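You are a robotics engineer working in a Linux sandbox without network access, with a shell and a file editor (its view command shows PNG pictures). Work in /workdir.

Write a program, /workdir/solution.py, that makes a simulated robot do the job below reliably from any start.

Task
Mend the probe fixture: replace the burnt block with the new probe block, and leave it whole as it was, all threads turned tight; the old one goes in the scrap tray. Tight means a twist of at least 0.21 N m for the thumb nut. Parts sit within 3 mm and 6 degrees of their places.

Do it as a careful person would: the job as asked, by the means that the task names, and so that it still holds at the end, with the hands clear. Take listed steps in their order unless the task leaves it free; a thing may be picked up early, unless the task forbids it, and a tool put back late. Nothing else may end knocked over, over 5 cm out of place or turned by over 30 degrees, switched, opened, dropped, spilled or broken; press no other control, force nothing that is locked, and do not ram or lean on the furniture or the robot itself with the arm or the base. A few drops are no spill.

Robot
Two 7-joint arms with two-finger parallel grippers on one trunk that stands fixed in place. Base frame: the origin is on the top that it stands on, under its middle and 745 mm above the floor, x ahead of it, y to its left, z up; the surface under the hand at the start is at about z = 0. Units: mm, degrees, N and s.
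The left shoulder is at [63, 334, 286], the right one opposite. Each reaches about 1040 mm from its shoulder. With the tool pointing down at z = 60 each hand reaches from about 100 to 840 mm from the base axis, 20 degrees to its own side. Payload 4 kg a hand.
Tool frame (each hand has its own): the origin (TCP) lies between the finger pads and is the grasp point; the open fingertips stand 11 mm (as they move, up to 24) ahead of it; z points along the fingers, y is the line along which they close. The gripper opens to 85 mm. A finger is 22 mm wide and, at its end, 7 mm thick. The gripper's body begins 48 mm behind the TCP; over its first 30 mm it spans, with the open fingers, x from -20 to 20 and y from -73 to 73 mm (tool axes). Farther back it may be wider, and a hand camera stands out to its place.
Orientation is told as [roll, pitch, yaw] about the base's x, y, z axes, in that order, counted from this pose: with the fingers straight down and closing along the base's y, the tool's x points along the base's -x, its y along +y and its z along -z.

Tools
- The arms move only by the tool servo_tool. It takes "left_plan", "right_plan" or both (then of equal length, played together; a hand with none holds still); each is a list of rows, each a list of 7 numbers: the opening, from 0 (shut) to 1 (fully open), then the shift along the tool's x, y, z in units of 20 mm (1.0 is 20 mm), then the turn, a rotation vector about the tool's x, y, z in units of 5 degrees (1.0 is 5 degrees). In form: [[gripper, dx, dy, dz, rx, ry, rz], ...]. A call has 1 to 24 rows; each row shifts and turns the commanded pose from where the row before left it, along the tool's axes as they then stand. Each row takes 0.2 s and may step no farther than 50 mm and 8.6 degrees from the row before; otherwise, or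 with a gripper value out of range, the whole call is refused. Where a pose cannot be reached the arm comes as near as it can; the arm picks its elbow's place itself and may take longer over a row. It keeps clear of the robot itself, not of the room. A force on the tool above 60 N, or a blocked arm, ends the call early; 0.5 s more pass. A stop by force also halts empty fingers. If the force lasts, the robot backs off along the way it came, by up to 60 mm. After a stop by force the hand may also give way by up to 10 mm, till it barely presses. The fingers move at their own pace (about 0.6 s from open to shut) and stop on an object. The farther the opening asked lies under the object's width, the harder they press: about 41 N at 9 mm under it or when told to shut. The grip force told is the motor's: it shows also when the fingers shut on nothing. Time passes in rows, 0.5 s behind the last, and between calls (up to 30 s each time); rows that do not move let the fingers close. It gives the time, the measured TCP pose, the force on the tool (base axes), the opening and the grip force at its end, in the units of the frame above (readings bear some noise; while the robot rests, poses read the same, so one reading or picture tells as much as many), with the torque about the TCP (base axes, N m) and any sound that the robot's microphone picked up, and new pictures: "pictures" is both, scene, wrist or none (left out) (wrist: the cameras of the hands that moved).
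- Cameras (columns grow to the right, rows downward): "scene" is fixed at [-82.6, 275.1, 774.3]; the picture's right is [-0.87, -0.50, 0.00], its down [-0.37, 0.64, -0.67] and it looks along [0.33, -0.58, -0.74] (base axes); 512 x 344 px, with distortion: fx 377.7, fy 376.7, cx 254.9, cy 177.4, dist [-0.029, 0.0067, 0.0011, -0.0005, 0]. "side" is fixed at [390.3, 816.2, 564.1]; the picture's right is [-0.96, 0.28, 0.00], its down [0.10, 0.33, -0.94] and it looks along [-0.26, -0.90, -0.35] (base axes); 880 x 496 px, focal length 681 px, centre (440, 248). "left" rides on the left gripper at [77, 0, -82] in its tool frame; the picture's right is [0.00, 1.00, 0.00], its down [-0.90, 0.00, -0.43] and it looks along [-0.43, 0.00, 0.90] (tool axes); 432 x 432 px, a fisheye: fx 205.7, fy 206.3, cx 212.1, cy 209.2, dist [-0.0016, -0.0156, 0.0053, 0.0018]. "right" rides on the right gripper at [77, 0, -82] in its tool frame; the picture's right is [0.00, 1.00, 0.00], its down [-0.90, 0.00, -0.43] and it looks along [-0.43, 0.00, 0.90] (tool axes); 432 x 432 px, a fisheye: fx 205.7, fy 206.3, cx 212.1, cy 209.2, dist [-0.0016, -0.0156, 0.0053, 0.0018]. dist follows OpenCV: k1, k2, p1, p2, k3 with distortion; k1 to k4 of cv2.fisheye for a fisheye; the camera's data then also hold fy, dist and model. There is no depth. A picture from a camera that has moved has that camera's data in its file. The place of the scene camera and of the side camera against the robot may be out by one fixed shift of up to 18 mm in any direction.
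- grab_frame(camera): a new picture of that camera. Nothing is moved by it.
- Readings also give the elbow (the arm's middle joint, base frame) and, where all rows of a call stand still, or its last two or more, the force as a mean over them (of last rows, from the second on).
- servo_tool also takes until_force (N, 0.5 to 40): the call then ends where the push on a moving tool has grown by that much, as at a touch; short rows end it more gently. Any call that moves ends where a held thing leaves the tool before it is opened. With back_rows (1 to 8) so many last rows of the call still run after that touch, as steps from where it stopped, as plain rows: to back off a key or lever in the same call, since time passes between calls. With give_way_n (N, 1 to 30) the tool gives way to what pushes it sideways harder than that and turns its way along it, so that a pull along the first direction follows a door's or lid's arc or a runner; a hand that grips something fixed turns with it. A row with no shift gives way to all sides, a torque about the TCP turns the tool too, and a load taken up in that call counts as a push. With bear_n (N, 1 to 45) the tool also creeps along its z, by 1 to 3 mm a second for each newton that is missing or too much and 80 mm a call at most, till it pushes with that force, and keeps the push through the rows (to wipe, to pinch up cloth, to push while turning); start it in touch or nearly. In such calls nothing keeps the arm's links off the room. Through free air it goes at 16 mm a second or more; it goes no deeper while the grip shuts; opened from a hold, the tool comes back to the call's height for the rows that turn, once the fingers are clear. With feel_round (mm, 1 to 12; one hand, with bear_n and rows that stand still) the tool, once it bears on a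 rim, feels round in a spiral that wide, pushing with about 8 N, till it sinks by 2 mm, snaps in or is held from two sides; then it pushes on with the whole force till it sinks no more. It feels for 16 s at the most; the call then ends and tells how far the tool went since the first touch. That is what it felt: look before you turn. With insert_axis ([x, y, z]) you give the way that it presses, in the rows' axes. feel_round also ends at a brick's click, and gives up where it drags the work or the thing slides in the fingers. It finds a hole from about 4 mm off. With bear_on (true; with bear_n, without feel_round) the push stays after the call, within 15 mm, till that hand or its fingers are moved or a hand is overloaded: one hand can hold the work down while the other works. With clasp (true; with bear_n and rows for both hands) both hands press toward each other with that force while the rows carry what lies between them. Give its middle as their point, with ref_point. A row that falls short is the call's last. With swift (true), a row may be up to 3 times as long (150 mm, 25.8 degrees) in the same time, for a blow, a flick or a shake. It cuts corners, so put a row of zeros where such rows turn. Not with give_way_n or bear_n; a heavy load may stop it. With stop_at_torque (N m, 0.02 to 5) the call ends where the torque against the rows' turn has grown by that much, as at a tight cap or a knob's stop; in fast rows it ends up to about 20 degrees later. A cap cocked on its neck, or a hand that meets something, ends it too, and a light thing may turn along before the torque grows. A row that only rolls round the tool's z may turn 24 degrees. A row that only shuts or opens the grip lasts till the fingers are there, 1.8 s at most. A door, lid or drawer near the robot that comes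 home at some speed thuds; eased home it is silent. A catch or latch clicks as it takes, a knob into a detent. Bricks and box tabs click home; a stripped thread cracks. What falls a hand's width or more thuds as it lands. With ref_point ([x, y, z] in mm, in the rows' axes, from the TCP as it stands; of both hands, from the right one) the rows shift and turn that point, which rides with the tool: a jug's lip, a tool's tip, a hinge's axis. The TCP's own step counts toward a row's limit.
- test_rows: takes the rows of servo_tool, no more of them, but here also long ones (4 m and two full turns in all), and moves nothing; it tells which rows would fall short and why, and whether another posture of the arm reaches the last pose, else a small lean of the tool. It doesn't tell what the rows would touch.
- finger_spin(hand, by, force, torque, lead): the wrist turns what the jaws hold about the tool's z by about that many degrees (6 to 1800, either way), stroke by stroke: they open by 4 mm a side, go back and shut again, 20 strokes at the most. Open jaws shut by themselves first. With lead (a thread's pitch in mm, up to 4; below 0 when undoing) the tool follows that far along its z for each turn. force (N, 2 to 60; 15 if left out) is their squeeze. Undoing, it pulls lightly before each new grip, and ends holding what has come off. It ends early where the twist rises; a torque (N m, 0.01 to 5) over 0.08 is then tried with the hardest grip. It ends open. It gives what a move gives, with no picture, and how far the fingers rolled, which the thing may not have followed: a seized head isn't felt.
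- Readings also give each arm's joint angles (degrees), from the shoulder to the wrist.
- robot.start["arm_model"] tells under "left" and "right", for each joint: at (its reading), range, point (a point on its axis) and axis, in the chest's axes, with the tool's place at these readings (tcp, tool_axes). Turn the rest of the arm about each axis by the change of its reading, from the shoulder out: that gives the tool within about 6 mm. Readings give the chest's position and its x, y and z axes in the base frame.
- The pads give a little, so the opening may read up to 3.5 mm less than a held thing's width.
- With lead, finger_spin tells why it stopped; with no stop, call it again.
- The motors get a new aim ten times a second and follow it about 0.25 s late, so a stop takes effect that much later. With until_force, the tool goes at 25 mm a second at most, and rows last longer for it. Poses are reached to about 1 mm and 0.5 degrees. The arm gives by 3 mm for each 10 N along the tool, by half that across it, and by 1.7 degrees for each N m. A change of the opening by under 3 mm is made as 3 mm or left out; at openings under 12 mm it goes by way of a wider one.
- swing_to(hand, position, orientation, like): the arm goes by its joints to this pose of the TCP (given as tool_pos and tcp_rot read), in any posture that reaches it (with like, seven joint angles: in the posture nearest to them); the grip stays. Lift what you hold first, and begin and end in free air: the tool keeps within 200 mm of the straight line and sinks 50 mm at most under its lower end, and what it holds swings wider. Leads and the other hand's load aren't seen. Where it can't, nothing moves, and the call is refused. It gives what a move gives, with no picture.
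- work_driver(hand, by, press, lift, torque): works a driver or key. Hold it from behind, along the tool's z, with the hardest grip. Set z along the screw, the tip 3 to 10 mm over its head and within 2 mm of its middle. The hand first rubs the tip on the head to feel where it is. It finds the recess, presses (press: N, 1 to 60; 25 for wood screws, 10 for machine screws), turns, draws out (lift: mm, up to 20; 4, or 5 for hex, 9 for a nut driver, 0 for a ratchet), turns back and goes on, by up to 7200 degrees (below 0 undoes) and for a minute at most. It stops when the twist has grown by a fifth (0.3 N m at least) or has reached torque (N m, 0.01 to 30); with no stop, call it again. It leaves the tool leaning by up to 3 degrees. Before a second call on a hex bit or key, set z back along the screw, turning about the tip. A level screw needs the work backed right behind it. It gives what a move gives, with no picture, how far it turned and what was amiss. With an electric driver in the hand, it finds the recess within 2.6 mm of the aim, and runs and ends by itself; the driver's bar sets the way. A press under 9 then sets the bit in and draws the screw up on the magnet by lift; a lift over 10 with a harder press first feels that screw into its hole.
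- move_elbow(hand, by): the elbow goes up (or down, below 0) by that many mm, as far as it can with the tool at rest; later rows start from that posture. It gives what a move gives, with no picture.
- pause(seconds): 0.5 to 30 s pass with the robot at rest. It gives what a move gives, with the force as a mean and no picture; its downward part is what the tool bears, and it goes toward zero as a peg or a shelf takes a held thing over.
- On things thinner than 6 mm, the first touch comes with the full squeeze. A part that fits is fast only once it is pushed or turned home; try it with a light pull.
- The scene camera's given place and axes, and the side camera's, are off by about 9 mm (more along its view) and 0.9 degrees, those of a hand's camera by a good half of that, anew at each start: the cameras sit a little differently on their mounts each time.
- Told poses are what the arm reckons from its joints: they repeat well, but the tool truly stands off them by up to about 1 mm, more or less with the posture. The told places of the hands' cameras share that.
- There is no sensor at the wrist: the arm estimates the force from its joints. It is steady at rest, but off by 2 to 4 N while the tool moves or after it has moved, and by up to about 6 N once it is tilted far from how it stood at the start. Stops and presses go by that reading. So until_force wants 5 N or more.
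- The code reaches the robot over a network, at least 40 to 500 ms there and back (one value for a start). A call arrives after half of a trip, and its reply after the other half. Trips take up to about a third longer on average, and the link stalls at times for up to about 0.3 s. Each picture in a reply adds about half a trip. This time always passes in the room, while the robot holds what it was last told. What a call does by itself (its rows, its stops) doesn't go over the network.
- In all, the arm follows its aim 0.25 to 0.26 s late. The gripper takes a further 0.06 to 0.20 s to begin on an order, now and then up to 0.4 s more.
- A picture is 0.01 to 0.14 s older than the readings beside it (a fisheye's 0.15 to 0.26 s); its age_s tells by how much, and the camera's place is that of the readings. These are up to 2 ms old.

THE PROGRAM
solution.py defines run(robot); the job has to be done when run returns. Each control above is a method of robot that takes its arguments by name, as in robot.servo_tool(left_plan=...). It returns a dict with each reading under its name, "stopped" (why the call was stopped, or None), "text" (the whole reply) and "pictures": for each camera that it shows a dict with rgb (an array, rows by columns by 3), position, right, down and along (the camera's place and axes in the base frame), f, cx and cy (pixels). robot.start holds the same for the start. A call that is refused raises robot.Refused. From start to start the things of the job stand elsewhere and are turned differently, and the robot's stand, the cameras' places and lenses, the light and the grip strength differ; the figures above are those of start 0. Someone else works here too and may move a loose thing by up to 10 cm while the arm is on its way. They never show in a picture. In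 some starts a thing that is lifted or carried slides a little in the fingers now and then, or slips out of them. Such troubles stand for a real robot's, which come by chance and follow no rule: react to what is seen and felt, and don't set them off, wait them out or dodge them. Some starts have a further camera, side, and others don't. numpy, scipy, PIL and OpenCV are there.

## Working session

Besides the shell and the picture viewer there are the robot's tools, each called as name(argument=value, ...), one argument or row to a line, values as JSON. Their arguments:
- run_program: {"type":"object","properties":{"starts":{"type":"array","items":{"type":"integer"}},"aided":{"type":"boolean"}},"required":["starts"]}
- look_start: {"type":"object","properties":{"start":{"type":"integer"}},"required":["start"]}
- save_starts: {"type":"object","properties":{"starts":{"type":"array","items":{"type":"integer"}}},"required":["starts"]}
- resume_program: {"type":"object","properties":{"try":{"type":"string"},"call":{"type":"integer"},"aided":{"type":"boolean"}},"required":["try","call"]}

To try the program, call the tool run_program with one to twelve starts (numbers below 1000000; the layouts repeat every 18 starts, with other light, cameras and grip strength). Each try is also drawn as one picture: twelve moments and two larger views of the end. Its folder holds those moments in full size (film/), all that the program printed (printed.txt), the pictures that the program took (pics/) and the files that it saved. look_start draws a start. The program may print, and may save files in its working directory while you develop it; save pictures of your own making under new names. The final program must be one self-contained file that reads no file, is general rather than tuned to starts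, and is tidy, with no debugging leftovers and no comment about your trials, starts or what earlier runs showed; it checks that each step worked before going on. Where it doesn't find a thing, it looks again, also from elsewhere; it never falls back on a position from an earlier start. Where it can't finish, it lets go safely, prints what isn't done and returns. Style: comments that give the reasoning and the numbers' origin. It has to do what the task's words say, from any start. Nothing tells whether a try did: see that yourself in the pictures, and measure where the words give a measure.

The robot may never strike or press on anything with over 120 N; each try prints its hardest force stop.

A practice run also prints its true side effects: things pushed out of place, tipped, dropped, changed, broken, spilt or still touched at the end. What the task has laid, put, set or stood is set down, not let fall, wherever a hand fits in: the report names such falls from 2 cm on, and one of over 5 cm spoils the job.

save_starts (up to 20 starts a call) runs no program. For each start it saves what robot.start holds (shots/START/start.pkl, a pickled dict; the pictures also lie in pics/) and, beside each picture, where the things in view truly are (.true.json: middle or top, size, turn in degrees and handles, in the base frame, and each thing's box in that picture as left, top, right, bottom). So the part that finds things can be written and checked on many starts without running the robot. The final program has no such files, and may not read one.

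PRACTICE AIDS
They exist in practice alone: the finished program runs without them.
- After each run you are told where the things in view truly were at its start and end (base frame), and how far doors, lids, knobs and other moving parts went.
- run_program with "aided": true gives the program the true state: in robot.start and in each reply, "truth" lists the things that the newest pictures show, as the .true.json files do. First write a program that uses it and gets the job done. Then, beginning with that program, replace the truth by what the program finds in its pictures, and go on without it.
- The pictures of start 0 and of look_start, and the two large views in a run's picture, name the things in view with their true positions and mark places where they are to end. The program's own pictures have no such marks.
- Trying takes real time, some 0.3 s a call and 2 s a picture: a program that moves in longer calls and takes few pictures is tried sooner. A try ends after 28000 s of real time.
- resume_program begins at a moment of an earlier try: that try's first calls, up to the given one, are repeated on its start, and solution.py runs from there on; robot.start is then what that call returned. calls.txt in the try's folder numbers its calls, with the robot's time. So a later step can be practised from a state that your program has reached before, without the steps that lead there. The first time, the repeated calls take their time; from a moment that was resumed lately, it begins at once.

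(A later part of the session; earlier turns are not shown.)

```bash
cd /workdir; sed -n 1,320p src/p7_job.py
```

```text
# ---------------------------------------------------------------------------------------------
# The job.

TIP_GAP = 2.2    # the fingertips stay this far above a part's underside; the arm is true to 1 mm
NUT_GAP = 4.5    # at a nut they stay higher, as the probe pins stand 4 out of the plate
SPARE = 22.0     # the fingers open so much wider than a part, or half that where room is short
TOUCH = 9.0      # N; the force reading is off by up to 4
SNUG, TIGHT = 0.35, 0.42  # N m; the torque reading is off by up to 0.19, so 0.21 is surely reached
NEAR = 20.0      # the last so many mm to a grip run square to the part's top, however it leans
CARRYING = 24    # mm a row; at 120 mm/s a part that slips out doesn't go far
PATIENCE = 2400  # s, three times what the job takes; a trouble after that ends it
LEAD = NUT_PITCH / 360


def pinch(shape, lean, gap=TIP_GAP):
    """The tool's pose, in a shape's frame, that holds it by its middle. A finger is 22 wide."""
    tip = fingertip(shape.size[1] - shape.disc)  # a nut is 1 mm less across its flats
    sin, cos = np.sin(np.radians(lean)), np.cos(np.radians(lean))
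    return hand_down(0.7 * tip * sin, 0, max(gap, TIP_GAP + 11 * abs(sin)) + tip * cos, 0, lean)


class Job(Bench):

    # -- Planning

    def grips(self, thing, upright=False):
        """(cost, tool pose in the thing's frame). Leaning and gripping off the middle extend the reach."""
        shape = thing.shape
        # A block on its side is taken above its pins, which reach up to 26.
        gap = {NUT: NUT_GAP, NUT_RIM: 8, BLOCK_SIDE: 29, BLOCK_OVER: 16, PLATE_SIDE: 30}.get(shape, TIP_GAP)
        if shape in NUTS:
            leans, shifts = (0,) if upright else (0, 20, -20, 38, -40), (0,)
        else:
            leans, shifts = (0, 10, -10, 20, -20, 30, -30, -40)[:5 if shape in ON_EDGE else 8], (0, 15, -15, 30, -30, 45, -45)
        lifts = (0, 2.5, 5) if thing.place == "astray" and gap < 20 else (0,)  # a shallower grip, to clear what it lies on
        for spin, lean, shift, lift in itertools.product(shape.symmetry, leans, shifts, lifts):
            yield abs(lean) / 12 + abs(shift) / 12 + lift / 2, flat(0, 0, lift, spin) @ pinch(shape, lean, gap).moved([shift, 0, 0])

    def targets(self, thing):
        """(cost, pose) of the ways in which a thing may be let go in its home."""
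        if thing.home == "tray":  # a block has 19 to spare at each end and 34 at each side
            return [(abs(x) / 20 + abs(y) / 20, self.tray.pose @ flat(x, y, TRAY_FLOOR, spin))
                    for x in (0, 10, -10) for y in (0, 12, -12) for spin in (0, 180)]
        # The plate goes back the way round that it was, if that can be done.
        home = self.seat(thing).moved(NUT_TRAVEL * LEAD * UP * (thing.shape is NUT))
        return [(4.0 * bool(spin and thing is self.plate), home.spun(spin)) for spin in thing.shape.symmetry]

    def fits(self, points, heights, bodies):
        """Whether the points are all above a height map and these bodies, none of which is 120 high."""
        return (points[:, 2] >= self.room.read(heights, points)).all() and headroom(points[points[:, 2] < 120], bodies) >= 0

    def opening(self, thing, tool):
        """How wide the fingers may open around the thing in this pose; 0 if the hand has no room there."""
        width, bodies = thing.shape.size[1], self.bodies(but=thing)
        tool = tool.moved(2 * UP * (thing.place == "hand"))  # a measured grip may be out by that much
        for spare, heights in ((SPARE, self.room.fixed), (SPARE / 2, self.room.fixed), (SPARE / 3, self.room.snug)):
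            if self.fits(tool(np.vstack([hand_points(width), hand_points(width + spare)])), heights, bodies):
                return width + spare
        return 0

    def effort(self, arm, thing, tool):
        """The arm's strain in a pose and a cost for a tight spot; infinite if the hand can't stand there."""
        strain = arm.strain(tool)
        opening = strain < np.inf and self.opening(thing, tool)
        return strain + (thing.shape.size[1] + SPARE - opening) / 5 if opening else np.inf

    def ways_home(self, arm, thing, pose, limit):
        """The cheapest (cost, grip) by which an arm takes a thing from a pose straight home."""
        targets, ways = self.targets(thing), []
        for cost, grip in self.grips(thing, upright=True):
            if (strain := arm.strain(pose @ grip)) < np.inf:
                strains = arm.strain(Pose.stack([target @ grip for _, target in targets])) + [last for last, _ in targets]
                ways += [(cost + strain + strains[i], cost + targets[i][0], grip, targets[i][1])
                         for i in np.argsort(strains)[:4] if strains[i] < np.inf]
        at_source, found = functools.cache(lambda grip: self.effort(arm, thing, pose @ grip)), {}
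        for _, cost, grip, target in sorted(ways, key=first):
            if len(found) < limit and grip not in found and at_source(grip) < np.inf:
                if (effort := self.effort(arm, thing, target @ grip)) < np.inf:
                    found[grip] = cost + at_source(grip) + effort
        return [(cost, grip) for grip, cost in found.items()]

    def spots(self, thing, arms):
        """(cost, pose) of bare places within reach of these arms: near the fixture, with room around."""
        leeway = self.room.leeway(self.bodies(but=thing))
        middles = self.room.cells[::4, ::4].reshape(-1, 3)
        outward = middles - self.fixture.p
        cost = norm(outward) / 150 + np.maximum(130 - self.room.read(self.room.openness, middles), 0) / 40
        for arm in arms:
            cost += np.where(arm.stretch(middles) < 1, 2 * arm.stretch(middles) ** 4, np.inf)
        if thing in self.nuts:  # one that slips rolls on the way it was carried, so that shall not be to the edge
            way = middles - self.seat(thing).p
            cost += norm(way) / 150 + np.maximum(-way[:, 0], 0) / 40
        for other in self.things:  # one shall not lie on the other's way to the fixture
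            if other is not thing and other.place == "mat" and not (other.shape.disc and thing.shape.disc):
                way = other.pose.p - self.fixture.p
                apart = np.minimum(np.abs(wrap(bearing(outward) - bearing(way))), 90)
                cost += np.maximum(110 - np.minimum(norm(outward), norm(way)) * np.sin(np.radians(apart)), 0) / 110
        for stop in thing.stops:
            cost += 4 * (norm(middles - stop) < 70)
        middles, cost = middles[cost < np.inf], cost[cost < np.inf]
        half, options = thing.upright.half, []
        for yaw in [0] if thing.shape.disc else range(0, 180, 15):
            axis = flat(0, 0, 0, yaw)(np.linspace(-1, 1, 7)[:, None] * [half[0] - half[1], 0, 0])
            room = self.room.read(leeway, middles[:, None] + axis).min(1) - half[1]
            total = np.where(room > 12, cost + np.maximum(45 - room, 0) / 10, np.inf)
            for _ in range(12 if thing.shape.disc else 3):
                if len(total) and total.min() < np.inf:
                    best = np.argmin(total)
                    options.append((total[best], flat(*middles[best], yaw)))
                    total[norm(middles - middles[best]) < 40] = np.inf
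        return sorted(options, key=first)

    def stations(self, arm, thing):
        """(cost, pose) of places where this arm may set a thing down for an arm to take it home from."""
        options = []
        if thing.shape in (NUT_OVER, NUT_RIM):  # it is only carried to where it can be turned over
            return [(cost + 6 * (thing.shape is NUT_OVER and not self.flips(arm, thing, spot)), spot.spun(spin))
                    for cost, spot in self.spots(thing, [arm])[:12] for spin in thing.shape.symmetry]
        if thing.shape in ON_EDGE:  # a block tips off its side or its pins from 23 degrees on, so it is let go leaning by 35
            leaning = Pose([0, thing.shape.height / 3, 0], turn([35, 0, 0])) @ Pose([0, thing.shape.half[1], 0])
            return [(cost, spot.spun(spin) @ leaning) for cost, spot in self.spots(thing, [arm])[:20] for spin in (0, 180)]
        for taker in self.arms:
            for cost, spot in self.spots(thing, {arm, taker})[:12]:
                for onward, _ in self.ways_home(taker, thing, spot, 1):
                    total = cost + onward + self.change(taker, arm) + 4 * (taker in thing.unfit)
                    options += [(total, spot.spun(spin)) for spin in thing.shape.symmetry]
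        return options

    def flips(self, arm, nut, pose):
        """(cost, keys) of the ways to stand a nut that lies upside down in this pose on its rim.

        The hand grips it leaning by 44 degrees, which just keeps the camera off the mat, and rolls
        half a turn about its own axis. That turns the nut a quarter while the arm stays where it is.
        It leans aside, since in line with the forearm a roll would swing the elbow down.
        The keys are an upright hover, a leaning one, the grip, and the roll at the hover's height.
        """
        heights, load, ways = self.room.heights(self.bodies(but=nut)), [hand_points(40)], []
        for yaw, way in itertools.product(range(0, 360, 15), (1, -1)):
            low = flat(*pose.p, yaw) @ pinch(NUT_OVER, -44)
            upright, hover = hand_down(*low.p[:2], 70, yaw), low.moved(22 * UP)
            rolled = [hover.nudged([0, 0, 0, 0, 0, way * angle]) for angle in (90, 180)]
            cost = arm.strain(upright) + arm.strain(low) + (arm.twist(low) - 100 * way) ** 2 / 1500
            if cost < 6:
                sweep = Pose.stack(between(upright, [hover, *rolled], 10, 11))
                ends = Pose.stack([low, rolled[1].at_height(low.p[2])])
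                if self.room.clearance(heights, load, sweep).min() > 3 and self.room.clearance(heights, load, ends).min() > 0:
                    ways.append((cost, [upright, hover, low, hover, *rolled]))
        return ways

    def change(self, arm, before):
        """The cost of changing arms."""
        return 0 if arm is before else 1 if arm.calibrated else 1.5

    def carry(self, arm, thing, grip, options, before=()):
        """The best of these (cost, pose) options that the arm can carry the thing to, with the way to a hover over it.

        The way begins where the arm is, or at the end of the keys before it.
        """
        start, load, heights = (before or [arm.aim])[-1], load_of(thing.shape, grip), self.room.heights(self.bodies(but=thing))
        costs = [cost + self.effort(arm, thing, pose @ grip) + abs(arm.twist(pose @ grip) - arm.twist(start)) / 300
                 for cost, pose in options]
        for index in [i for i in np.argsort(costs) if costs[i] < np.inf][:3 if before else 8]:
            pose = options[index][1]
            # Only from above its rim does the camera see all of the tray.
            hover = self.above(pose @ grip, load, heights, TRAY.height + 8 if self.in_tray(thing.shape, pose) else 12)
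            if keys := Roadmap(arm, self.room, heights, load, start, hover).way(before, [pose @ grip]):
                return index, keys
        return None, None

    # -- Picking up

    def approach(self, thing, goal):
        """Chooses arm and grip, if possible one that serves the whole way, and hovers over the thing.

        Gives the grip, or None if no hand can take the thing anywhere.
        """
        choices, screwed = [], thing.place in ("fixture", "stud")
        for arm in self.arms:
            extra = self.change(arm, self.active) + 4 * (arm in thing.unfit)
            if goal != "mat" and thing.shape is thing.upright:
                choices += [(cost + extra, arm, grip, True) for cost, grip in self.ways_home(arm, thing, thing.pose, 8)]
            # Setting the thing down on the way is dear, but better than a poor grip.
            efforts = sorted(((cost + self.effort(arm, thing, thing.pose @ grip), grip)
                              for cost, grip in self.grips(thing, upright=screwed)), key=first)
            detour = (3 if thing.home == "fixture" else 6) + 3 * len(thing.stops) + extra
            choices += [(cost + detour, arm, grip, False) for cost, grip in efforts[:8] if cost < np.inf]
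        stations = functools.cache(lambda arm: self.stations(arm, thing))

        def rank(choice):  # a grip that has failed isn't the first to be tried again
            return choice[0] + 4 * sum(max(tool.gap(thing.pose @ choice[2])) < 12 for tool in thing.tried)

        for _, arm, grip, direct in sorted(choices, key=rank):
            self.use(arm)
            self.calibrate(arm)
            tool = thing.pose @ grip
            arm.opening = self.opening(thing, tool)
            near = thing.pose @ grip.moved(NEAR * UP)
            hover = self.above(near, self.load(arm), self.room.heights(self.bodies()), 0 if thing.shape in ON_EDGE else thing.shape.reach / 2)
            if keys := self.route(arm, hover, then=[near, tool]):
                lifted = self.above(tool, load_of(thing.shape, grip), self.room.heights(self.bodies(but=thing)))
                if self.carry(arm, thing, grip, self.targets(thing) if direct else stations(arm), [*keys, near, tool, lifted])[1]:
                    thing.direct = direct
                    thing.tried.append(tool)
                    arm.follow(keys)
                    return grip
        return None

    def shoves(self, thing):
        """(cost, whether it is a push, the fingertips' place, their way) of the moves that may get a thing to lie better.

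        A part on edge is pushed 5 under its top, so that it tips onto its underside; the fingers start
        at least 5 away. A flat one is drawn along by its top, which the pads hold better than the mat does.
        """
        shape, pose = thing.shape, thing.pose
        tips = {NUT_RIM: (0, 180), BLOCK_SIDE: (270,), BLOCK_OVER: (90, 270), PLATE_SIDE: (90, 270)}.get(shape, ())
        for x, yaw in itertools.product((0,) if thing in self.nuts else (-50, 50), range(0, 360, 45)):  # clear of a block's pins
            own, way = (turn([0, 0, angle])[:, 0] for angle in (yaw, yaw + pose.yaw))
            if yaw in tips:  # a nut that is tipped away from its collar lands upside down
                edge = pose([x, 0, shape.height] - own * shape.size / 2)
                yield -10 * (yaw != 180), True, edge - 19 * way - 5 * UP, (30 if shape is NUT_RIM else 45) * way
            if shape is not NUT_RIM:
                yield from ((length / 70, False, pose([x, 0, shape.height]), length * way) for length in (30, 70))

    def shove(self, thing):
        """Moves a thing with the shut fingers, toward open mat if it can. False if no hand has room for that."""
        bodies, hull, options = self.bodies(but=thing), thing.pose(thing.shape.hull), []
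        in_reach = np.min([arm.stretch(self.room.cells) for arm in self.arms], 0) < 0.9
        to_open = ndimage.distance_transform_edt(~in_reach | (self.room.leeway(bodies) < 55)) * self.room.CELL
        for cost, push, place, way in self.shoves(thing):
            blocked = headroom(np.vstack([hull + way / 2, hull + way]), bodies, -1) < -4
            deeper = self.room.read(self.room.snug, hull + way).max() > self.room.read(self.room.snug, hull).max()
            cost += self.room.read(to_open, hull.mean(0) + way) / 10 + 5 * blocked + 10 * deeper
            for side, lean in itertools.product(range(0, 360, 90), (0, 25, -25)):
                # Leaning fingers touch with an edge, 11 from their middle.
                start = hand_down(*place, bearing(way) + side, lean).nudged([-11 * np.sign(lean), 0, -fingertip(0), 0, 0, 0])
                end = start.moved(way)
                strains = [arm.strain(start) + arm.strain(end) + self.change(arm, self.active) for arm in self.arms]
                if min(strains) == np.inf or push and lean and side % 180 == 0:
                    continue
                if self.fits(np.vstack([pose(hand_points(0)) for pose in between(start, [start, end], 8, 1)]), self.room.snug, bodies):
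                    options += [(cost + abs(lean) / 25 + strain, arm, push, start, end)
                                for strain, arm in zip(strains, self.arms) if strain < np.inf]
        for _, arm, push, start, end in sorted(options, key=first)[:16]:
            self.use(arm)
            self.calibrate(arm)
            arm.opening = 0
            if keys := self.route(arm, self.above(start, self.load(arm), self.room.heights(self.bodies())), then=[start, end]):
                break
        else:
            return False
        arm.follow(keys)
        thing.place = None
        if push and not arm.feel_to(start, TOUCH):
            arm.feel_to(end, TOUCH)
            arm.feel_to(arm.aim.toward(start, 0.2), TOUCH)
        elif not push and arm.feel_to(start.moved(-6 * UP), 6):
            arm.press(between(arm.aim, [arm.aim.moved(end.p - start.p)], 5, 5))
        self.rise(arm)
        return True

    def stand_up(self, nut):
        """Stands a nut that lies upside down on its rim, to be pushed over. False if no hand has room for that."""
        ways = [(cost + self.change(arm, self.active), arm, keys) for arm in self.arms for cost, keys in self.flips(arm, nut, nut.pose)]
        for _, arm, keys in sorted(ways, key=first)[:10]:
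            self.use(arm)
            self.calibrate(arm)
            arm.opening = NUT.size[1] + SPARE / 2
            if way := self.route(arm, keys[0], then=keys[1:]):
                break
        else:
            return False
        arm.follow(way)
        before = nut.pose.p
        if self.remeasure(nut, self.look(arm)):
            upright, hover, low, _, quarter, half = (key.moved(nut.pose.p - before) for key in keys)
            arm.follow([hover])
            if not arm.feel_to(low, TOUCH):
                arm.grip(NUT.size[1] - 12)
            if self.holds(arm, nut):
                nut.grip, nut.place, nut.direct = nut.pose.inverse() @ arm.pose, "hand", False
                arm.follow([hover, hover, quarter, half])
                arm.feel_to(half.at_height(low.p[2] - 4), TOUCH)
                arm.grip(NUT.size[1] + SPARE / 2)
                nut.place = None
                arm.follow([key.moved(12 * UP) for key in (half, half, quarter, hover)])
            nut.place = None
            arm.follow([hover.moved(12 * UP), upright])
        return True

    def holds(self, arm, thing):
        """The pads give, so the opening reads up to 3.5 less than the thing's width. On its side a block's pins may add 14."""
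        return -5.5 < arm.width - thing.shape.size[1] < 3 + 14 * (thing.shape is BLOCK_SIDE)

    def pick(self, thing, goal):
        if thing.shape is NUT_RIM and self.shove(thing) or thing.shape is NUT_OVER and thing.place == "mat" and self.stand_up(thing):
            return
        on_fixture = thing.place in ("fixture", "stud")
        grip = self.approach(thing, goal) if on_fixture or len(thing.tried) < 4 else None
        if grip is None:
            thing.tried = []
            if on_fixture or not self.shove(thing):
                if thing.place == "astray":
                    thing.place = None
                    if thing.pose.p[2] > 20:
                        thing.decoys.append(thing.pose.p)
                raise Trouble(f"no hand can get at the {thing.name}")
            return
        arm, view = self.active, self.look(self.active)
        if on_fixture:
            self.remeasure_fixture(view)
        elif not self.remeasure(thing, view):
            print(f"The {thing.name} is not where it was last seen.")
            return
        self.review(view)
        near, tool = thing.pose @ grip.moved(NEAR * UP), thing.pose @ grip
        arm.follow([near.at_height(arm.aim.p[2])])
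        if arm.feel_to(tool, TOUCH, via=[near]):
            if thing.place != "astray" or arm.pose.p[2] > tool.p[2] + 5:
```

```bash
cd /workdir; sed -n 321,640p src/p7_job.py
```

```text
                thing.place = thing.place if on_fixture else None
                raise Trouble(f"a finger met something on the way down to the {thing.name}")
            arm.follow([arm.aim.moved(1.5 * UP)])  # that is what it lies on; its height was only judged by eye
        if on_fixture and thing.shape is NUT:
            self.unscrew(arm, thing)
        else:
            if thing.place == "mat":
                pose, agree = measure(self.look(arm), thing.shape, thing.pose)
                debug("between", round(agree, 2), np.round(pose.gap(thing.pose), 1))
                if agree < 0.35 or norm(pose.p - thing.pose.p) > 5:
                    raise Trouble(f"the {thing.name} is no longer between the fingers")
            arm.grip(thing.shape.size[1] - 12)  # 9 under the width gives the hardest squeeze
        if not self.holds(arm, thing):
            thing.place = None
            raise Trouble(f"the fingers closed to {arm.width:.0f} mm on the {thing.name}")
        held = thing.pose.inverse() @ arm.pose
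        if thing.shape.disc:  # from here on a nut's axes are the hand's
            held, grip = (flat(0, 0, 0, -pose.yaw) @ pose for pose in (held, grip))
        # The fingers centre the thing and square it up; only its place along them is as seen.
        thing.grip = Pose(held.p * [1, 0, 1], grip.R)
        self.lift(arm, thing)

    def lift(self, arm, thing):
        """Lifts the gripped thing to a hover, slowly as long as it may be on a stud or caught."""
        source, start, thing.place, thing.tried = thing.place, arm.aim, "hand", []
        hover = self.above(start, self.load(arm), self.room.heights(self.bodies()))
        if source == "mat":
            thing.stops.append(thing.pose.p)
        elif arm.feel_to(hover.moved(-10 * UP), 15):
            arm.feel_to(start, TOUCH)
            arm.grip(arm.width + SPARE / 2)
            threaded = thing.shape is NUT and norm(thing.pose.p - self.seat(thing).p) < 12
            thing.place = "stud" if threaded else source if source == "fixture" else None
            raise Trouble(f"the {thing.name} does not come free")
        arm.follow([hover])

    # -- Threads

    def stroke_range(self, arm, nut):
        """How far the hand can roll on its stud, clockwise and anticlockwise of where it is.

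        The span is a multiple of 30 degrees, so that the fingers meet the nut's twelve flats.
        """
        limits = []
        for way in (-1, 1):
            angles = list(itertools.takewhile(
                lambda a: abs(arm.twist(arm.aim) + a) < 140 and self.effort(arm, nut, arm.aim.spun(a)) < np.inf,
                range(way * 10, way * 181, way * 10)))
            limits.append(next((a for a in angles[::-1] if arm.obstacle([arm.aim.spun(a / 2), arm.aim.spun(a)]) is None), 0))
        span = min((limits[1] - limits[0]) // 30 * 30, 180)
        if span < 60:
            nut.unfit.add(arm)
            raise Trouble("the hand has no room to turn the nut")
        low = np.clip(-arm.twist(arm.aim) - span / 2, limits[0], limits[1] - span)
        return low, low + span

    def stroke(self, arm, angle, rise, squeeze, back=True, **options):
        """Shuts on the nut and turns it, then opens and turns back. Gives why it stopped, if it did."""
        arm.opening = NUT.size[1] - squeeze
        rows = arm.still() + arm.roll(angle, rise)
        if back:
            arm.opening = NUT.size[1] + SPARE / 2
            rows += arm.still() + arm.roll(-angle)
        return arm.play(rows, **options)

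    def unscrew(self, arm, nut):
        """Turns a nut off its thread and ends holding it."""
        low, high = self.stroke_range(arm, nut)
        arm.play(arm.roll(low))
        nut.place, left = "stud", max(NUT_TRAVEL - (nut.pose.p[2] - SEAT[NUT]) / LEAD, 0)
        # Most of a turn too many does no harm, as the free nut spins on the stud's tip.
        count = int(np.ceil((left + 250) / (high - low)))
        for i in range(count):
            rise = LEAD * np.clip(left - i * (high - low), 0, high - low)
            stopped = self.stroke(arm, high - low, rise, 14, back=i < count - 1)
            if stopped:
                raise Trouble(stopped)
            nut.pose = nut.pose.moved(rise * UP)

    def tighten(self, arm):
        """Turns the nut by small steps with the hardest grip. True once it is tight.

        At rest the torque reads steadily. A weak hand may slip before it reads enough; that shows
        as the nut's corners push the fingers apart, and takes well over the twist asked for.
        """
        arm.grip(0)
        narrowest = arm.width
        for _ in range(15):
            arm.play(arm.roll(-3))
            narrowest = min(narrowest, arm.width)
            if arm.reading("ft_torque")[2] >= TIGHT or arm.width > narrowest + 0.8:
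                arm.play(arm.roll(-3))  # one step more for a margin
                debug("tight", arm.reading("ft_torque")[2], arm.width - narrowest)
                return True
        return False

    def screw_on(self, arm, nut):
        """Turns the nut, which rests on its stud's tip, down and tight."""
        lowest = SEAT[NUT] + NUT_GAP + fingertip(NUT.size[1] - 1)
        centre = hand_down(*nut.pose.p[:2], lowest + NUT_TRAVEL * LEAD, arm.aim.yaw)
        arm.follow([centre])
        low, high = self.stroke_range(arm, nut)
        arm.play(arm.roll(high))
        arm.grip(NUT.size[1] - 7)
        if not self.holds(arm, nut):
            nut.place = None
            raise Trouble("the nut has not stayed on its stud")
        turned, tight = 0, False
        while not tight:
            if turned > 1.5 * NUT_TRAVEL:
                raise Trouble("the nut turns and turns without coming tight")
            # At first the hand sinks 1 mm more than the thread, to press the nut into its start.
            sink = np.clip(arm.aim.p[2] - lowest, 0, (high - low) * LEAD + (turned < 300))
            stopped = self.stroke(arm, low - high, -sink, 7, stop_at_torque=SNUG)
            if stopped and "torque" not in stopped:
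                raise Trouble(stopped)
            angle = (centre.yaw + high - arm.pose.yaw + 20) % 360 - 20
            turned += angle if stopped else high - low
            nut.pose = self.seat(nut).moved(max(NUT_TRAVEL - turned, 0) * LEAD * UP)
            if stopped or turned > NUT_TRAVEL + 200:
                if stopped:  # a stop may also be the reading's noise; back by whole flats, and try it
                    arm.grip(NUT.size[1] + SPARE / 2)
                    arm.play(arm.roll(angle // 30 * 30))
                tight = self.tighten(arm)
                debug("turned", turned, tight)
                arm.grip(NUT.size[1] + SPARE / 2)
                if not tight:
                    turned += 45
                    arm.follow(arm.arc(arm.aim, centre.spun(high).at_height(max(arm.aim.p[2], lowest))))
        if turned < NUT_TRAVEL - 450:
            raise Trouble(f"the nut jammed after {turned:.0f} degrees")
        nut.pose, nut.place = self.seat(nut), "fixture"

    # -- Putting down

    def measure_grip(self, arm, thing):
        """Measures how the thing sits in the fingers. Gives the picture, with the thing left out."""
        view = arm.look()
        if not self.holds(arm, thing):
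            raise Trouble(f"the {thing.name} has slipped out")
        # A long part may slide between the fingers and tip about the line along which they close.
        # A nut, held by its middle, only sinks; left free to tip, its fit would take the chamfer for the rim.
        spread, starts = [6, 1.5, 3, 1, 5, 1.5], itertools.product((0, 8, -8), (0, 5), (0, 9, -9))
        if thing.shape.disc:
            spread, starts = [0, 1, 3, 0, 0, 0], [(0, 0, 0), (0, 5, 0)]
        fits = []
        for shift, drop, tip in starts:
            fits.append(fit_pose([view], thing.shape, view.tool.nudged([shift, 0, drop, 0, tip, 0]) @ thing.grip.inverse(), spread))
            if fits[-1][1] > 0.75:
                break
        pose, agree = max(fits, key=lambda fit: fit[1])
        change = (view.tool @ thing.grip.inverse()).inverse() @ pose; debug("grip", thing.name, np.round(change.p, 1), np.round(turn_of(change.R), 1), round(agree, 2), len(fits))
        if agree > 0.5:
            thing.grip = pose.inverse() @ view.tool
        view.clear &= ~view.cover((view.tool @ thing.grip.inverse())(thing.shape.hull), 4)
        return view

    def underside(self, arm, thing):
        return (arm.pose @ thing.grip.inverse()).p[2]

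    def let_go(self, arm, thing, pose, place):
        arm.grip(max(self.opening(thing, arm.aim), arm.width + SPARE / 3))
        thing.pose, thing.place = pose, place

    def rise(self, arm, least=25):
        """Lifts the hand clear. While a part is lost that is higher than it can lean on the fixture."""
        if any(thing.place is None for thing in self.things):
            least = max(least, 125 - arm.aim.p[2])
        arm.follow([self.above(arm.aim, self.load(arm), self.room.heights(self.bodies()), least)])

    def lower_onto(self, arm, thing, target):
        """Lowers the held thing till it touches. Gives how far above the target that was."""
        tool = target @ thing.grip
        hover = self.above(tool, self.load(arm), self.room.heights(self.bodies()), 10)
        arm.follow([tool.at_height(max(hover.p[2], arm.aim.p[2]))])
        arm.feel_to(tool.moved(-5 * UP), TOUCH)
        return self.underside(arm, thing) - target.p[2]

    def set_aside(self, arm, thing):
        """Sets the held thing on bare mat, where an arm can take it home from."""
        anywhere = [(cost, spot.spun(spin)) for cost, spot in self.spots(thing, [arm]) for spin in thing.shape.symmetry]
        for options in (self.stations(arm, thing), anywhere):
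            index, keys = self.carry(arm, thing, thing.grip, options)
            if keys:
                break
        else:
            raise Trouble(f"there is no room to set the {thing.name} down")
        arm.follow(keys, CARRYING)
        spot = options[index][1]
        self.review(self.measure_grip(arm, thing))
        if headroom(spot(thing.shape.hull), self.bodies(), 5) < 0 or self.lower_onto(arm, thing, spot) > 7:  # the plate is 10 thick
            thing.stops.append(spot.p)
            raise Trouble(f"something lies where the {thing.name} was to go")
        self.let_go(arm, thing, spot, None if thing.shape in ON_EDGE else "mat")  # from its edge it rolls or tips
        if spot.tilt > 10:
            arm.feel_to(arm.aim.moved(NEAR * spot.R[:, 2]), 15)
        self.rise(arm)
        if thing.place:
            self.remeasure(thing, self.look(arm))

    def put_home(self, arm, thing):
        index, keys = self.carry(arm, thing, thing.grip, self.targets(thing))
        if keys is None:
            thing.direct = False
            return
        arm.follow(keys, CARRYING)
        view = self.measure_grip(arm, thing)
        if thing.home == "fixture":
            self.remeasure_fixture(view)
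        elif not self.remeasure(self.tray, view):
            print("The scrap tray is not where it was last seen.")
            return
        target = self.targets(thing)[index][1]
        if self.effort(arm, thing, target @ thing.grip) == np.inf:
            thing.direct = False
            raise Trouble(f"the {thing.name} has slid in the fingers and is gripped anew")
        short = self.lower_onto(arm, thing, target)
        debug("short", round(short, 1))
        for options in ({}, {"feel_round": 4}):  # it may stand on a stud's tip or on the shoulder under it
            if short > 2.5 and thing.home == "fixture":
                arm.press(**options)
                short = self.underside(arm, thing) - target.p[2]
                debug("felt", round(short, 1))
        if short > (2.5 if thing.home == "fixture" else 6):
            thing.direct = False
            raise Trouble(f"the {thing.name} does not go all the way down and is gripped anew")
        self.let_go(arm, thing, target, "stud" if thing.shape is NUT else thing.home)
        if thing.shape is NUT:
            self.screw_on(arm, thing)
        self.rise(arm)
        pose, agree = fit_pose([self.look(arm)], thing.shape, thing.pose, [2, 2, 2, 1, 1, 2])
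        debug("check", thing.name, np.round((thing.pose.inverse() @ pose).p, 1), np.round(thing.pose.gap(pose), 1), round(agree, 2))
        if thing.shape is not NUT and (agree < 0.4 or norm(pose.p - thing.pose.p) > 5):
            thing.place = None
            raise Trouble(f"the {thing.name} is not seen where it was put")

    # -- The whole

    def back_off(self, thing):
        """After a trouble: takes stock of what the hand holds, and lifts it clear."""
        arm = self.active
        if thing.place == "hand" and not self.holds(arm, thing):
            thing.pose, thing.place = arm.pose @ thing.grip.inverse(), None
        if thing.place != "hand":
            arm.grip(max(arm.opening, arm.width + SPARE / 2 * (arm.width > arm.opening + 2)))
        self.rise(arm, least=0)

    def bring(self, thing, goal):
        """Gets a thing to the mat or its home, whatever befalls it on the way."""
        troubles = []
        for _ in range(30):
            if thing.place == goal:
                print(f"The {thing.name} is {'in' if goal == 'tray' else 'on'} the {goal}.")
                return
            try:
                if goal == "tray" and self.tray.place is None:
                    self.search(self.tray)
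                elif thing.place is None:
                    self.search(thing)
                elif thing.place != "hand":
                    self.pick(thing, goal)
                elif thing.direct:
                    self.put_home(self.active, thing)
                else:
                    self.set_aside(self.active, thing)
            except Trouble as trouble:
                print(f"Trouble with the {thing.name}: {trouble}.")
                with contextlib.suppress(Trouble):
                    self.back_off(thing)
                troubles.append(str(trouble))
                if troubles.count(str(trouble)) == 5 or self.link.readings["time"] > PATIENCE:
                    break
        raise Trouble(f"the {thing.name} could not be brought to the {goal}")

    def mend(self):
        self.survey()
        for thing in (*self.nuts, self.plate):
            self.bring(thing, "mat")
        for thing in (self.burnt, self.fresh, self.plate, *self.nuts):
            self.bring(thing, thing.home)

    def finish(self):
        """Leaves the hand empty and clear. A part that is still held is set down, if need be right below."""
        arm, thing = self.active, self.held
        if thing:
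            with contextlib.suppress(Trouble):
                self.set_aside(arm, thing)
        with contextlib.suppress(Trouble):
            if self.held:
                arm.feel_to(arm.aim.at_height(0), TOUCH)
                self.let_go(arm, thing, arm.pose @ thing.grip.inverse(), "astray")
            if arm:
                self.rise(arm)
                self.retire(arm)


def run(robot):
    job = Job(robot)
    try:
        job.mend()
    except Exception as trouble:  # whatever went wrong, the hands still have to let go and get clear
        debug(__import__("traceback").format_exc())
        print(f"Giving up: {trouble}.")
    job.finish()
    undone = [thing for thing in job.things if thing.home and thing.place != thing.home]
    for thing in undone:
        print(f"Not done: the {thing.name} has not been {'tightened' if thing.shape is NUT else 'put in its place'}.")
    if not undone:
        print("The fixture is mended.")
```

```bash
cd /workdir; ls runs | tail -14; for d in runs/032_*; do echo "== $d"; grep -v "is on the\|is in the\|mended" $d/printed.txt | head -12; done; python elbstat.py 'runs/032*' | tail -20
```

```text
031_start30
031_start31
032_start36
032_start40
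032_start44
032_start45
032_start47
032_start50
032_start51
032_start52
032_start53
032_start58
032_start68
032_start69
== runs/032_start36
[186] probe block: stopped in row 5 (left hand): the held thing left the tool; the commanded pose is now the measure
sim 791.3 real 454 injected 0
== runs/032_start40
sim 641.4 real 367 injected 0
== runs/032_start44
sim 605.7 real 359 injected 0
== runs/032_start45
[173] The guide plate is not where it was last seen.
sim 640.5 real 396 injected 0
== runs/032_start47
sim 653.9 real 399 injected 0
== runs/032_start50
[208] The thumb nut is not where it was last seen.
[212] The thumb nut is not where it was last seen.
sim 621.5 real 374 injected 0
== runs/032_start51
[243] The thumb nut is not where it was last seen.
sim 737.8 real 427 injected 0
== runs/032_start52
[162] The burnt block is not where it was last seen.
[175] The scrap tray is not where it was last seen.
sim 793.2 real 468 injected 0
== runs/032_start53
[173] The scrap tray is not where it was last seen.
sim 814.2 real 469 injected 0
== runs/032_start58
sim 570.4 real 343 injected 0
== runs/032_start68
[135] The probe block is not where it was last seen.
sim 648.6 real 383 injected 0
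== runs/032_start69
sim 602.8 real 376 injected 0
2520 bend pct [ 9. 18. 25. 38. 47.]
5 10 up 2 j6<0 0 |j5|>90 0 z pct [643. 643. 643.]
5 10 lean 2 j6<0 0 |j5|>90 0 z pct [607. 607. 608.]
10 15 up 6 j6<0 0 |j5|>90 0 z pct [636. 636. 644.]
10 15 lean 3 j6<0 0 |j5|>90 0 z pct [595. 595. 595.]
15 20 up 6 j6<0 0 |j5|>90 0 z pct [651. 652. 654.]
15 20 lean 17 j6<0 0 |j5|>90 0 z pct [599. 599. 611.]
20 30 up 94 j6<0 0 |j5|>90 0 z pct [551. 557. 623.]
20 30 lean 83 j6<0 0 |j5|>90 0 z pct [491. 517. 608.]
30 200 up 2083 j6<0 0 |j5|>90 0 z pct [378. 473. 556.]
30 200 lean 224 j6<0 0 |j5|>90 0 z pct [395. 411. 557.]
```

```bash
cd /workdir; cat lg.sh; cat spy.py; cat exp2.py; cat dev_solution.py
```

```text
#!/bin/bash
# lg.sh run_start from to [width]
awk -v a=$2 -v b=$3 '{ if ($1+0>0) n=$1+0; if (n>=a && n<=b) print }' /workdir/runs/$1/log.txt | sed 's/, /,/g; s/stopped in row//; s/(left hand)//; s/(right hand)//; s/; the commanded pose[a-zA-Z ,'"'"']*//; s/the force on the tool changed by as much as was asked/force/; s/hand would fall short//' | cut -c1-${4:-200}
import sys, os, time, pickle, builtins, traceback, random, numpy as np
class Spy:
    def __init__(s,robot):
        s.r=robot; s.start=robot.start; s.Refused=robot.Refused; s.f=open('log.txt','w'); s.n=0; s.t=0; s.truth={}; s.rp=open('replies.pkl','wb'); pickle.dump(dict(robot.start),s.rp)
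        s.limit=1300; s.t0=time.time(); s.drop=0; s.job=None; s.dropped={}; s.rng=random.Random(os.getcwd()); s.only=''; s.most=2
    def log(s,*a): s.f.write(' '.join(map(str,a))+'\n'); s.f.flush()
    def inject(s,name,kw,fr):
        """dev only: opens the fingers in mid-carry, to collect falls for testing the recovery"""
        th=s.job and s.job.held
        if not(s.drop and th and name=='servo_tool' and fr[-1]=='follow' and len(fr)==2 and fr[0] in('put_home','set_aside')) or s.only not in th.name: return None
        k=next(k for k in kw if k.endswith('plan')); rows=kw[k]; key=(id(th),fr[0])
        if len(rows)<4 or s.dropped.get(key,0)>=s.most or s.rng.random()>s.drop: return None
        s.dropped[key]=s.dropped.get(key,0)+1
        # a row near the fixture is the more telling
        a=s.job.active; p=a.aim; w=[]
        for r in rows:
            p=p.nudged(np.multiply(r[1:],[20,20,20,5,5,5])); w.append(1+4*(np.linalg.norm((p.p-s.job.fixture.p)[:2])<130))
        i=s.rng.choices(range(len(rows)),w)[0]; i=max(i-1,0); o=(th.shape.size[1]+6)/85
        new=rows[:i]+[[o]+r[1:] for r in rows[i:i+2]]
        s.r.servo_tool(**{k:new}); r=dict(s.r.servo_tool(**{k:[[o,0,0,0,0,0,0]]}))
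        r[k[:-5]+'_grip_width']=th.shape.size[1]-12; r['stopped']='INJECTED drop %d'%sum(s.dropped.values()); return r
    def __getattr__(s,name):
        def call(**kw):
            if s.n>s.limit or time.time()-s.t0>s.limit*1.3: raise RuntimeError('dev limit')
            s.n+=1; fr=[f.name for f in traceback.extract_stack()[:-1] if f.filename.endswith('sol.py') and not f.name.startswith('<') and f.name not in('__call__','run','mend','bring','play')]
            try: r=s.inject(name,kw,fr) or getattr(s.r,name)(**kw)
            except s.Refused as e: s.log(s.n,name,'REFUSED',e); raise
            pickle.dump((name,r),s.rp); s.rp.flush()
            h='left' if 'left_plan' in kw or 'left' in (kw.get('camera'),kw.get('hand')) else 'right'
            o={k:v for k,v in kw.items() if not k.endswith('plan') and k not in('camera','hand','position','orientation','like')}
            if name=='test_rows':
                if 'every row' not in r['text']: s.log(s.n,'/'.join(fr),'TEST',r['text'][:260].replace('\n',' '))
            else:
                s.t=r.get('time',s.t)
                tr=''
                if 'truth' in r:
                    for t in r['truth']:
                        if 'centre' in t and name=='grab_frame' and t['name'][:5] in('thumb','guide','probe','burnt','scrap'):
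                            tr+=f" {t['name'].split()[0]}{t['centre']}{t['yaw']:.0f}/{t['tilt']}".replace(', ',',').replace('.0,',',').replace('.0]',']')
                snd=[f'{k}={v}' for k,v in r.items() if 'sound' in k or 'heard' in k]
                s.log(s.n,s.t,'/'.join(fr),h[0],len(kw.get(h+'_plan',[])),o or '',r.get(h+'_tool_pos'),r.get(h+'_tcp_rot'),'F',r.get(h+'_wrist_force'),'Tz',r.get(h+'_ft_torque',[0,0,0])[2],'w',r.get(h+'_grip_width'),'STOP '+r['stopped'] if r['stopped'] else '',*snd,tr)
            return r
        return call
def dev(robot,quiet=True,body=None,drop=0,only='',most=2):
    sys.path.insert(0,'/workdir'); import shutil; shutil.copy('/workdir/sol.py','sol_used.py'); import sol
    spy=Spy(robot); spy.drop,spy.only,spy.most=drop,only,most; t0=time.time(); notes=[]
    def pr(*a):
        m=' '.join(map(str,a)); spy.log('##',m)
        if (not quiet or m.startswith(('Trouble','Not','The fixture','Giving')) or 'last seen' in m) and 'INJECTED' not in m: notes.append(f'[{spy.n}] '+m.replace('Trouble with the ','')[:110])
    sol.print=pr; sol.debug=lambda *a: spy.log('#.',*a)
    init=sol.Job.__init__
    def i2(self,r): init(self,r); spy.job=self
    sol.Job.__init__=i2
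    try: (body or sol.run)(spy)
    except Exception: spy.log(traceback.format_exc()); notes.append(traceback.format_exc()[-160:])
    j=spy.job; pickle.dump({a.name:a.mount for a in j.arms},open('mount.pkl','wb'))
    builtins.print('\n'.join(notes[:3]+notes[3:][-3:] if quiet else notes)); builtins.print('sim',spy.t,'real',round(time.time()-t0),'injected',sum(spy.dropped.values()))
# dev: takes parts off, then drops one again and again on its way between fixture and mat, and lets the program recover
import sys,random,os,re; sys.path.insert(0,'/workdir')
import numpy as np
def make(which,rounds):
  def body(spy):
    import sol
    from sol import Trouble,UP,flat
    j=sol.Job(spy); j.survey(); rng=random.Random(os.getcwd()); res=[]
    w=which(int(re.findall(r'\d+',os.getcwd())[-1])) if callable(which) else which
    spy.log('#. CWD',os.getcwd())
    try:
        order={'nut':j.nuts[:1],'nut2':j.nuts[1:],'plate':[*j.nuts,j.plate],'burnt':[*j.nuts,j.plate],'fresh':[*j.nuts,j.plate]}[w]
        for t in order: j.bring(t,'mat')
        if w=='fresh': j.bring(j.burnt,'tray')
        th={'nut':j.nuts[0],'nut2':j.nuts[1],'plate':j.plate,'burnt':j.burnt,'fresh':j.fresh}[w]
        for k in range(rounds):
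            th.stops=[]; home=th.home; th.home='fixture'
            if th.place=='fixture': j.bring(th,'mat')
            for _ in range(12):
                try:
                    if th.place=='hand': 
                        if th.direct: break
                        j.set_aside(j.active,th)
                    elif th.place is None: j.search(th)
                    else: j.pick(th,th.home)
                except Trouble as e: sol.print('Trouble',e); j.back_off(th)
            else: raise Trouble('loop')
            arm=j.active
            i,keys=j.carry(arm,th,th.grip,j.targets(th)); th.home=home
            if keys is None: j.set_aside(arm,th); continue
            poses=sol.between(arm.aim,keys,sol.CARRYING,7.8); n=max(len(poses)-rng.choice([0,1,1,2,2,3,3,4,5,6]),1); rows=arm.rows(poses[:n]); out=rng.random()<.5 and w!='fresh' or w=='burnt'
            o=(th.shape.size[1]+6)/85
            try:
                if out:   # on the way out: from over its seat back along the way
                    arm.follow(keys,sol.CARRYING); back=poses[::-1][1:len(poses)-n+3] or poses[-1:]; rows=arm.rows(back)
                rows=rows[:-2]+[[o]+r[1:] for r in rows[-2:]]
                arm.play(rows)
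            except Trouble: pass
            arm.opening=o*85; arm.play(arm.still(3))
            spy.log('#. DROP',k,np.round(arm.pose.p)); th.pose,th.place=arm.pose@th.grip.inverse(),None
            t0=spy.t; j.back_off(th)
            if w=='burnt': th.home='fixture'
            j.search(th)
            if th.place!='fixture': j.bring(th,'mat')
            th.home=home; res.append(round(spy.t-t0))
    except Trouble as e: res.append(str(e)[:80])
    print(w,res); j.finish()
  return body
import sys; sys.path.insert(0,'/workdir')
import spy
def run(robot): spy.dev(robot)
```

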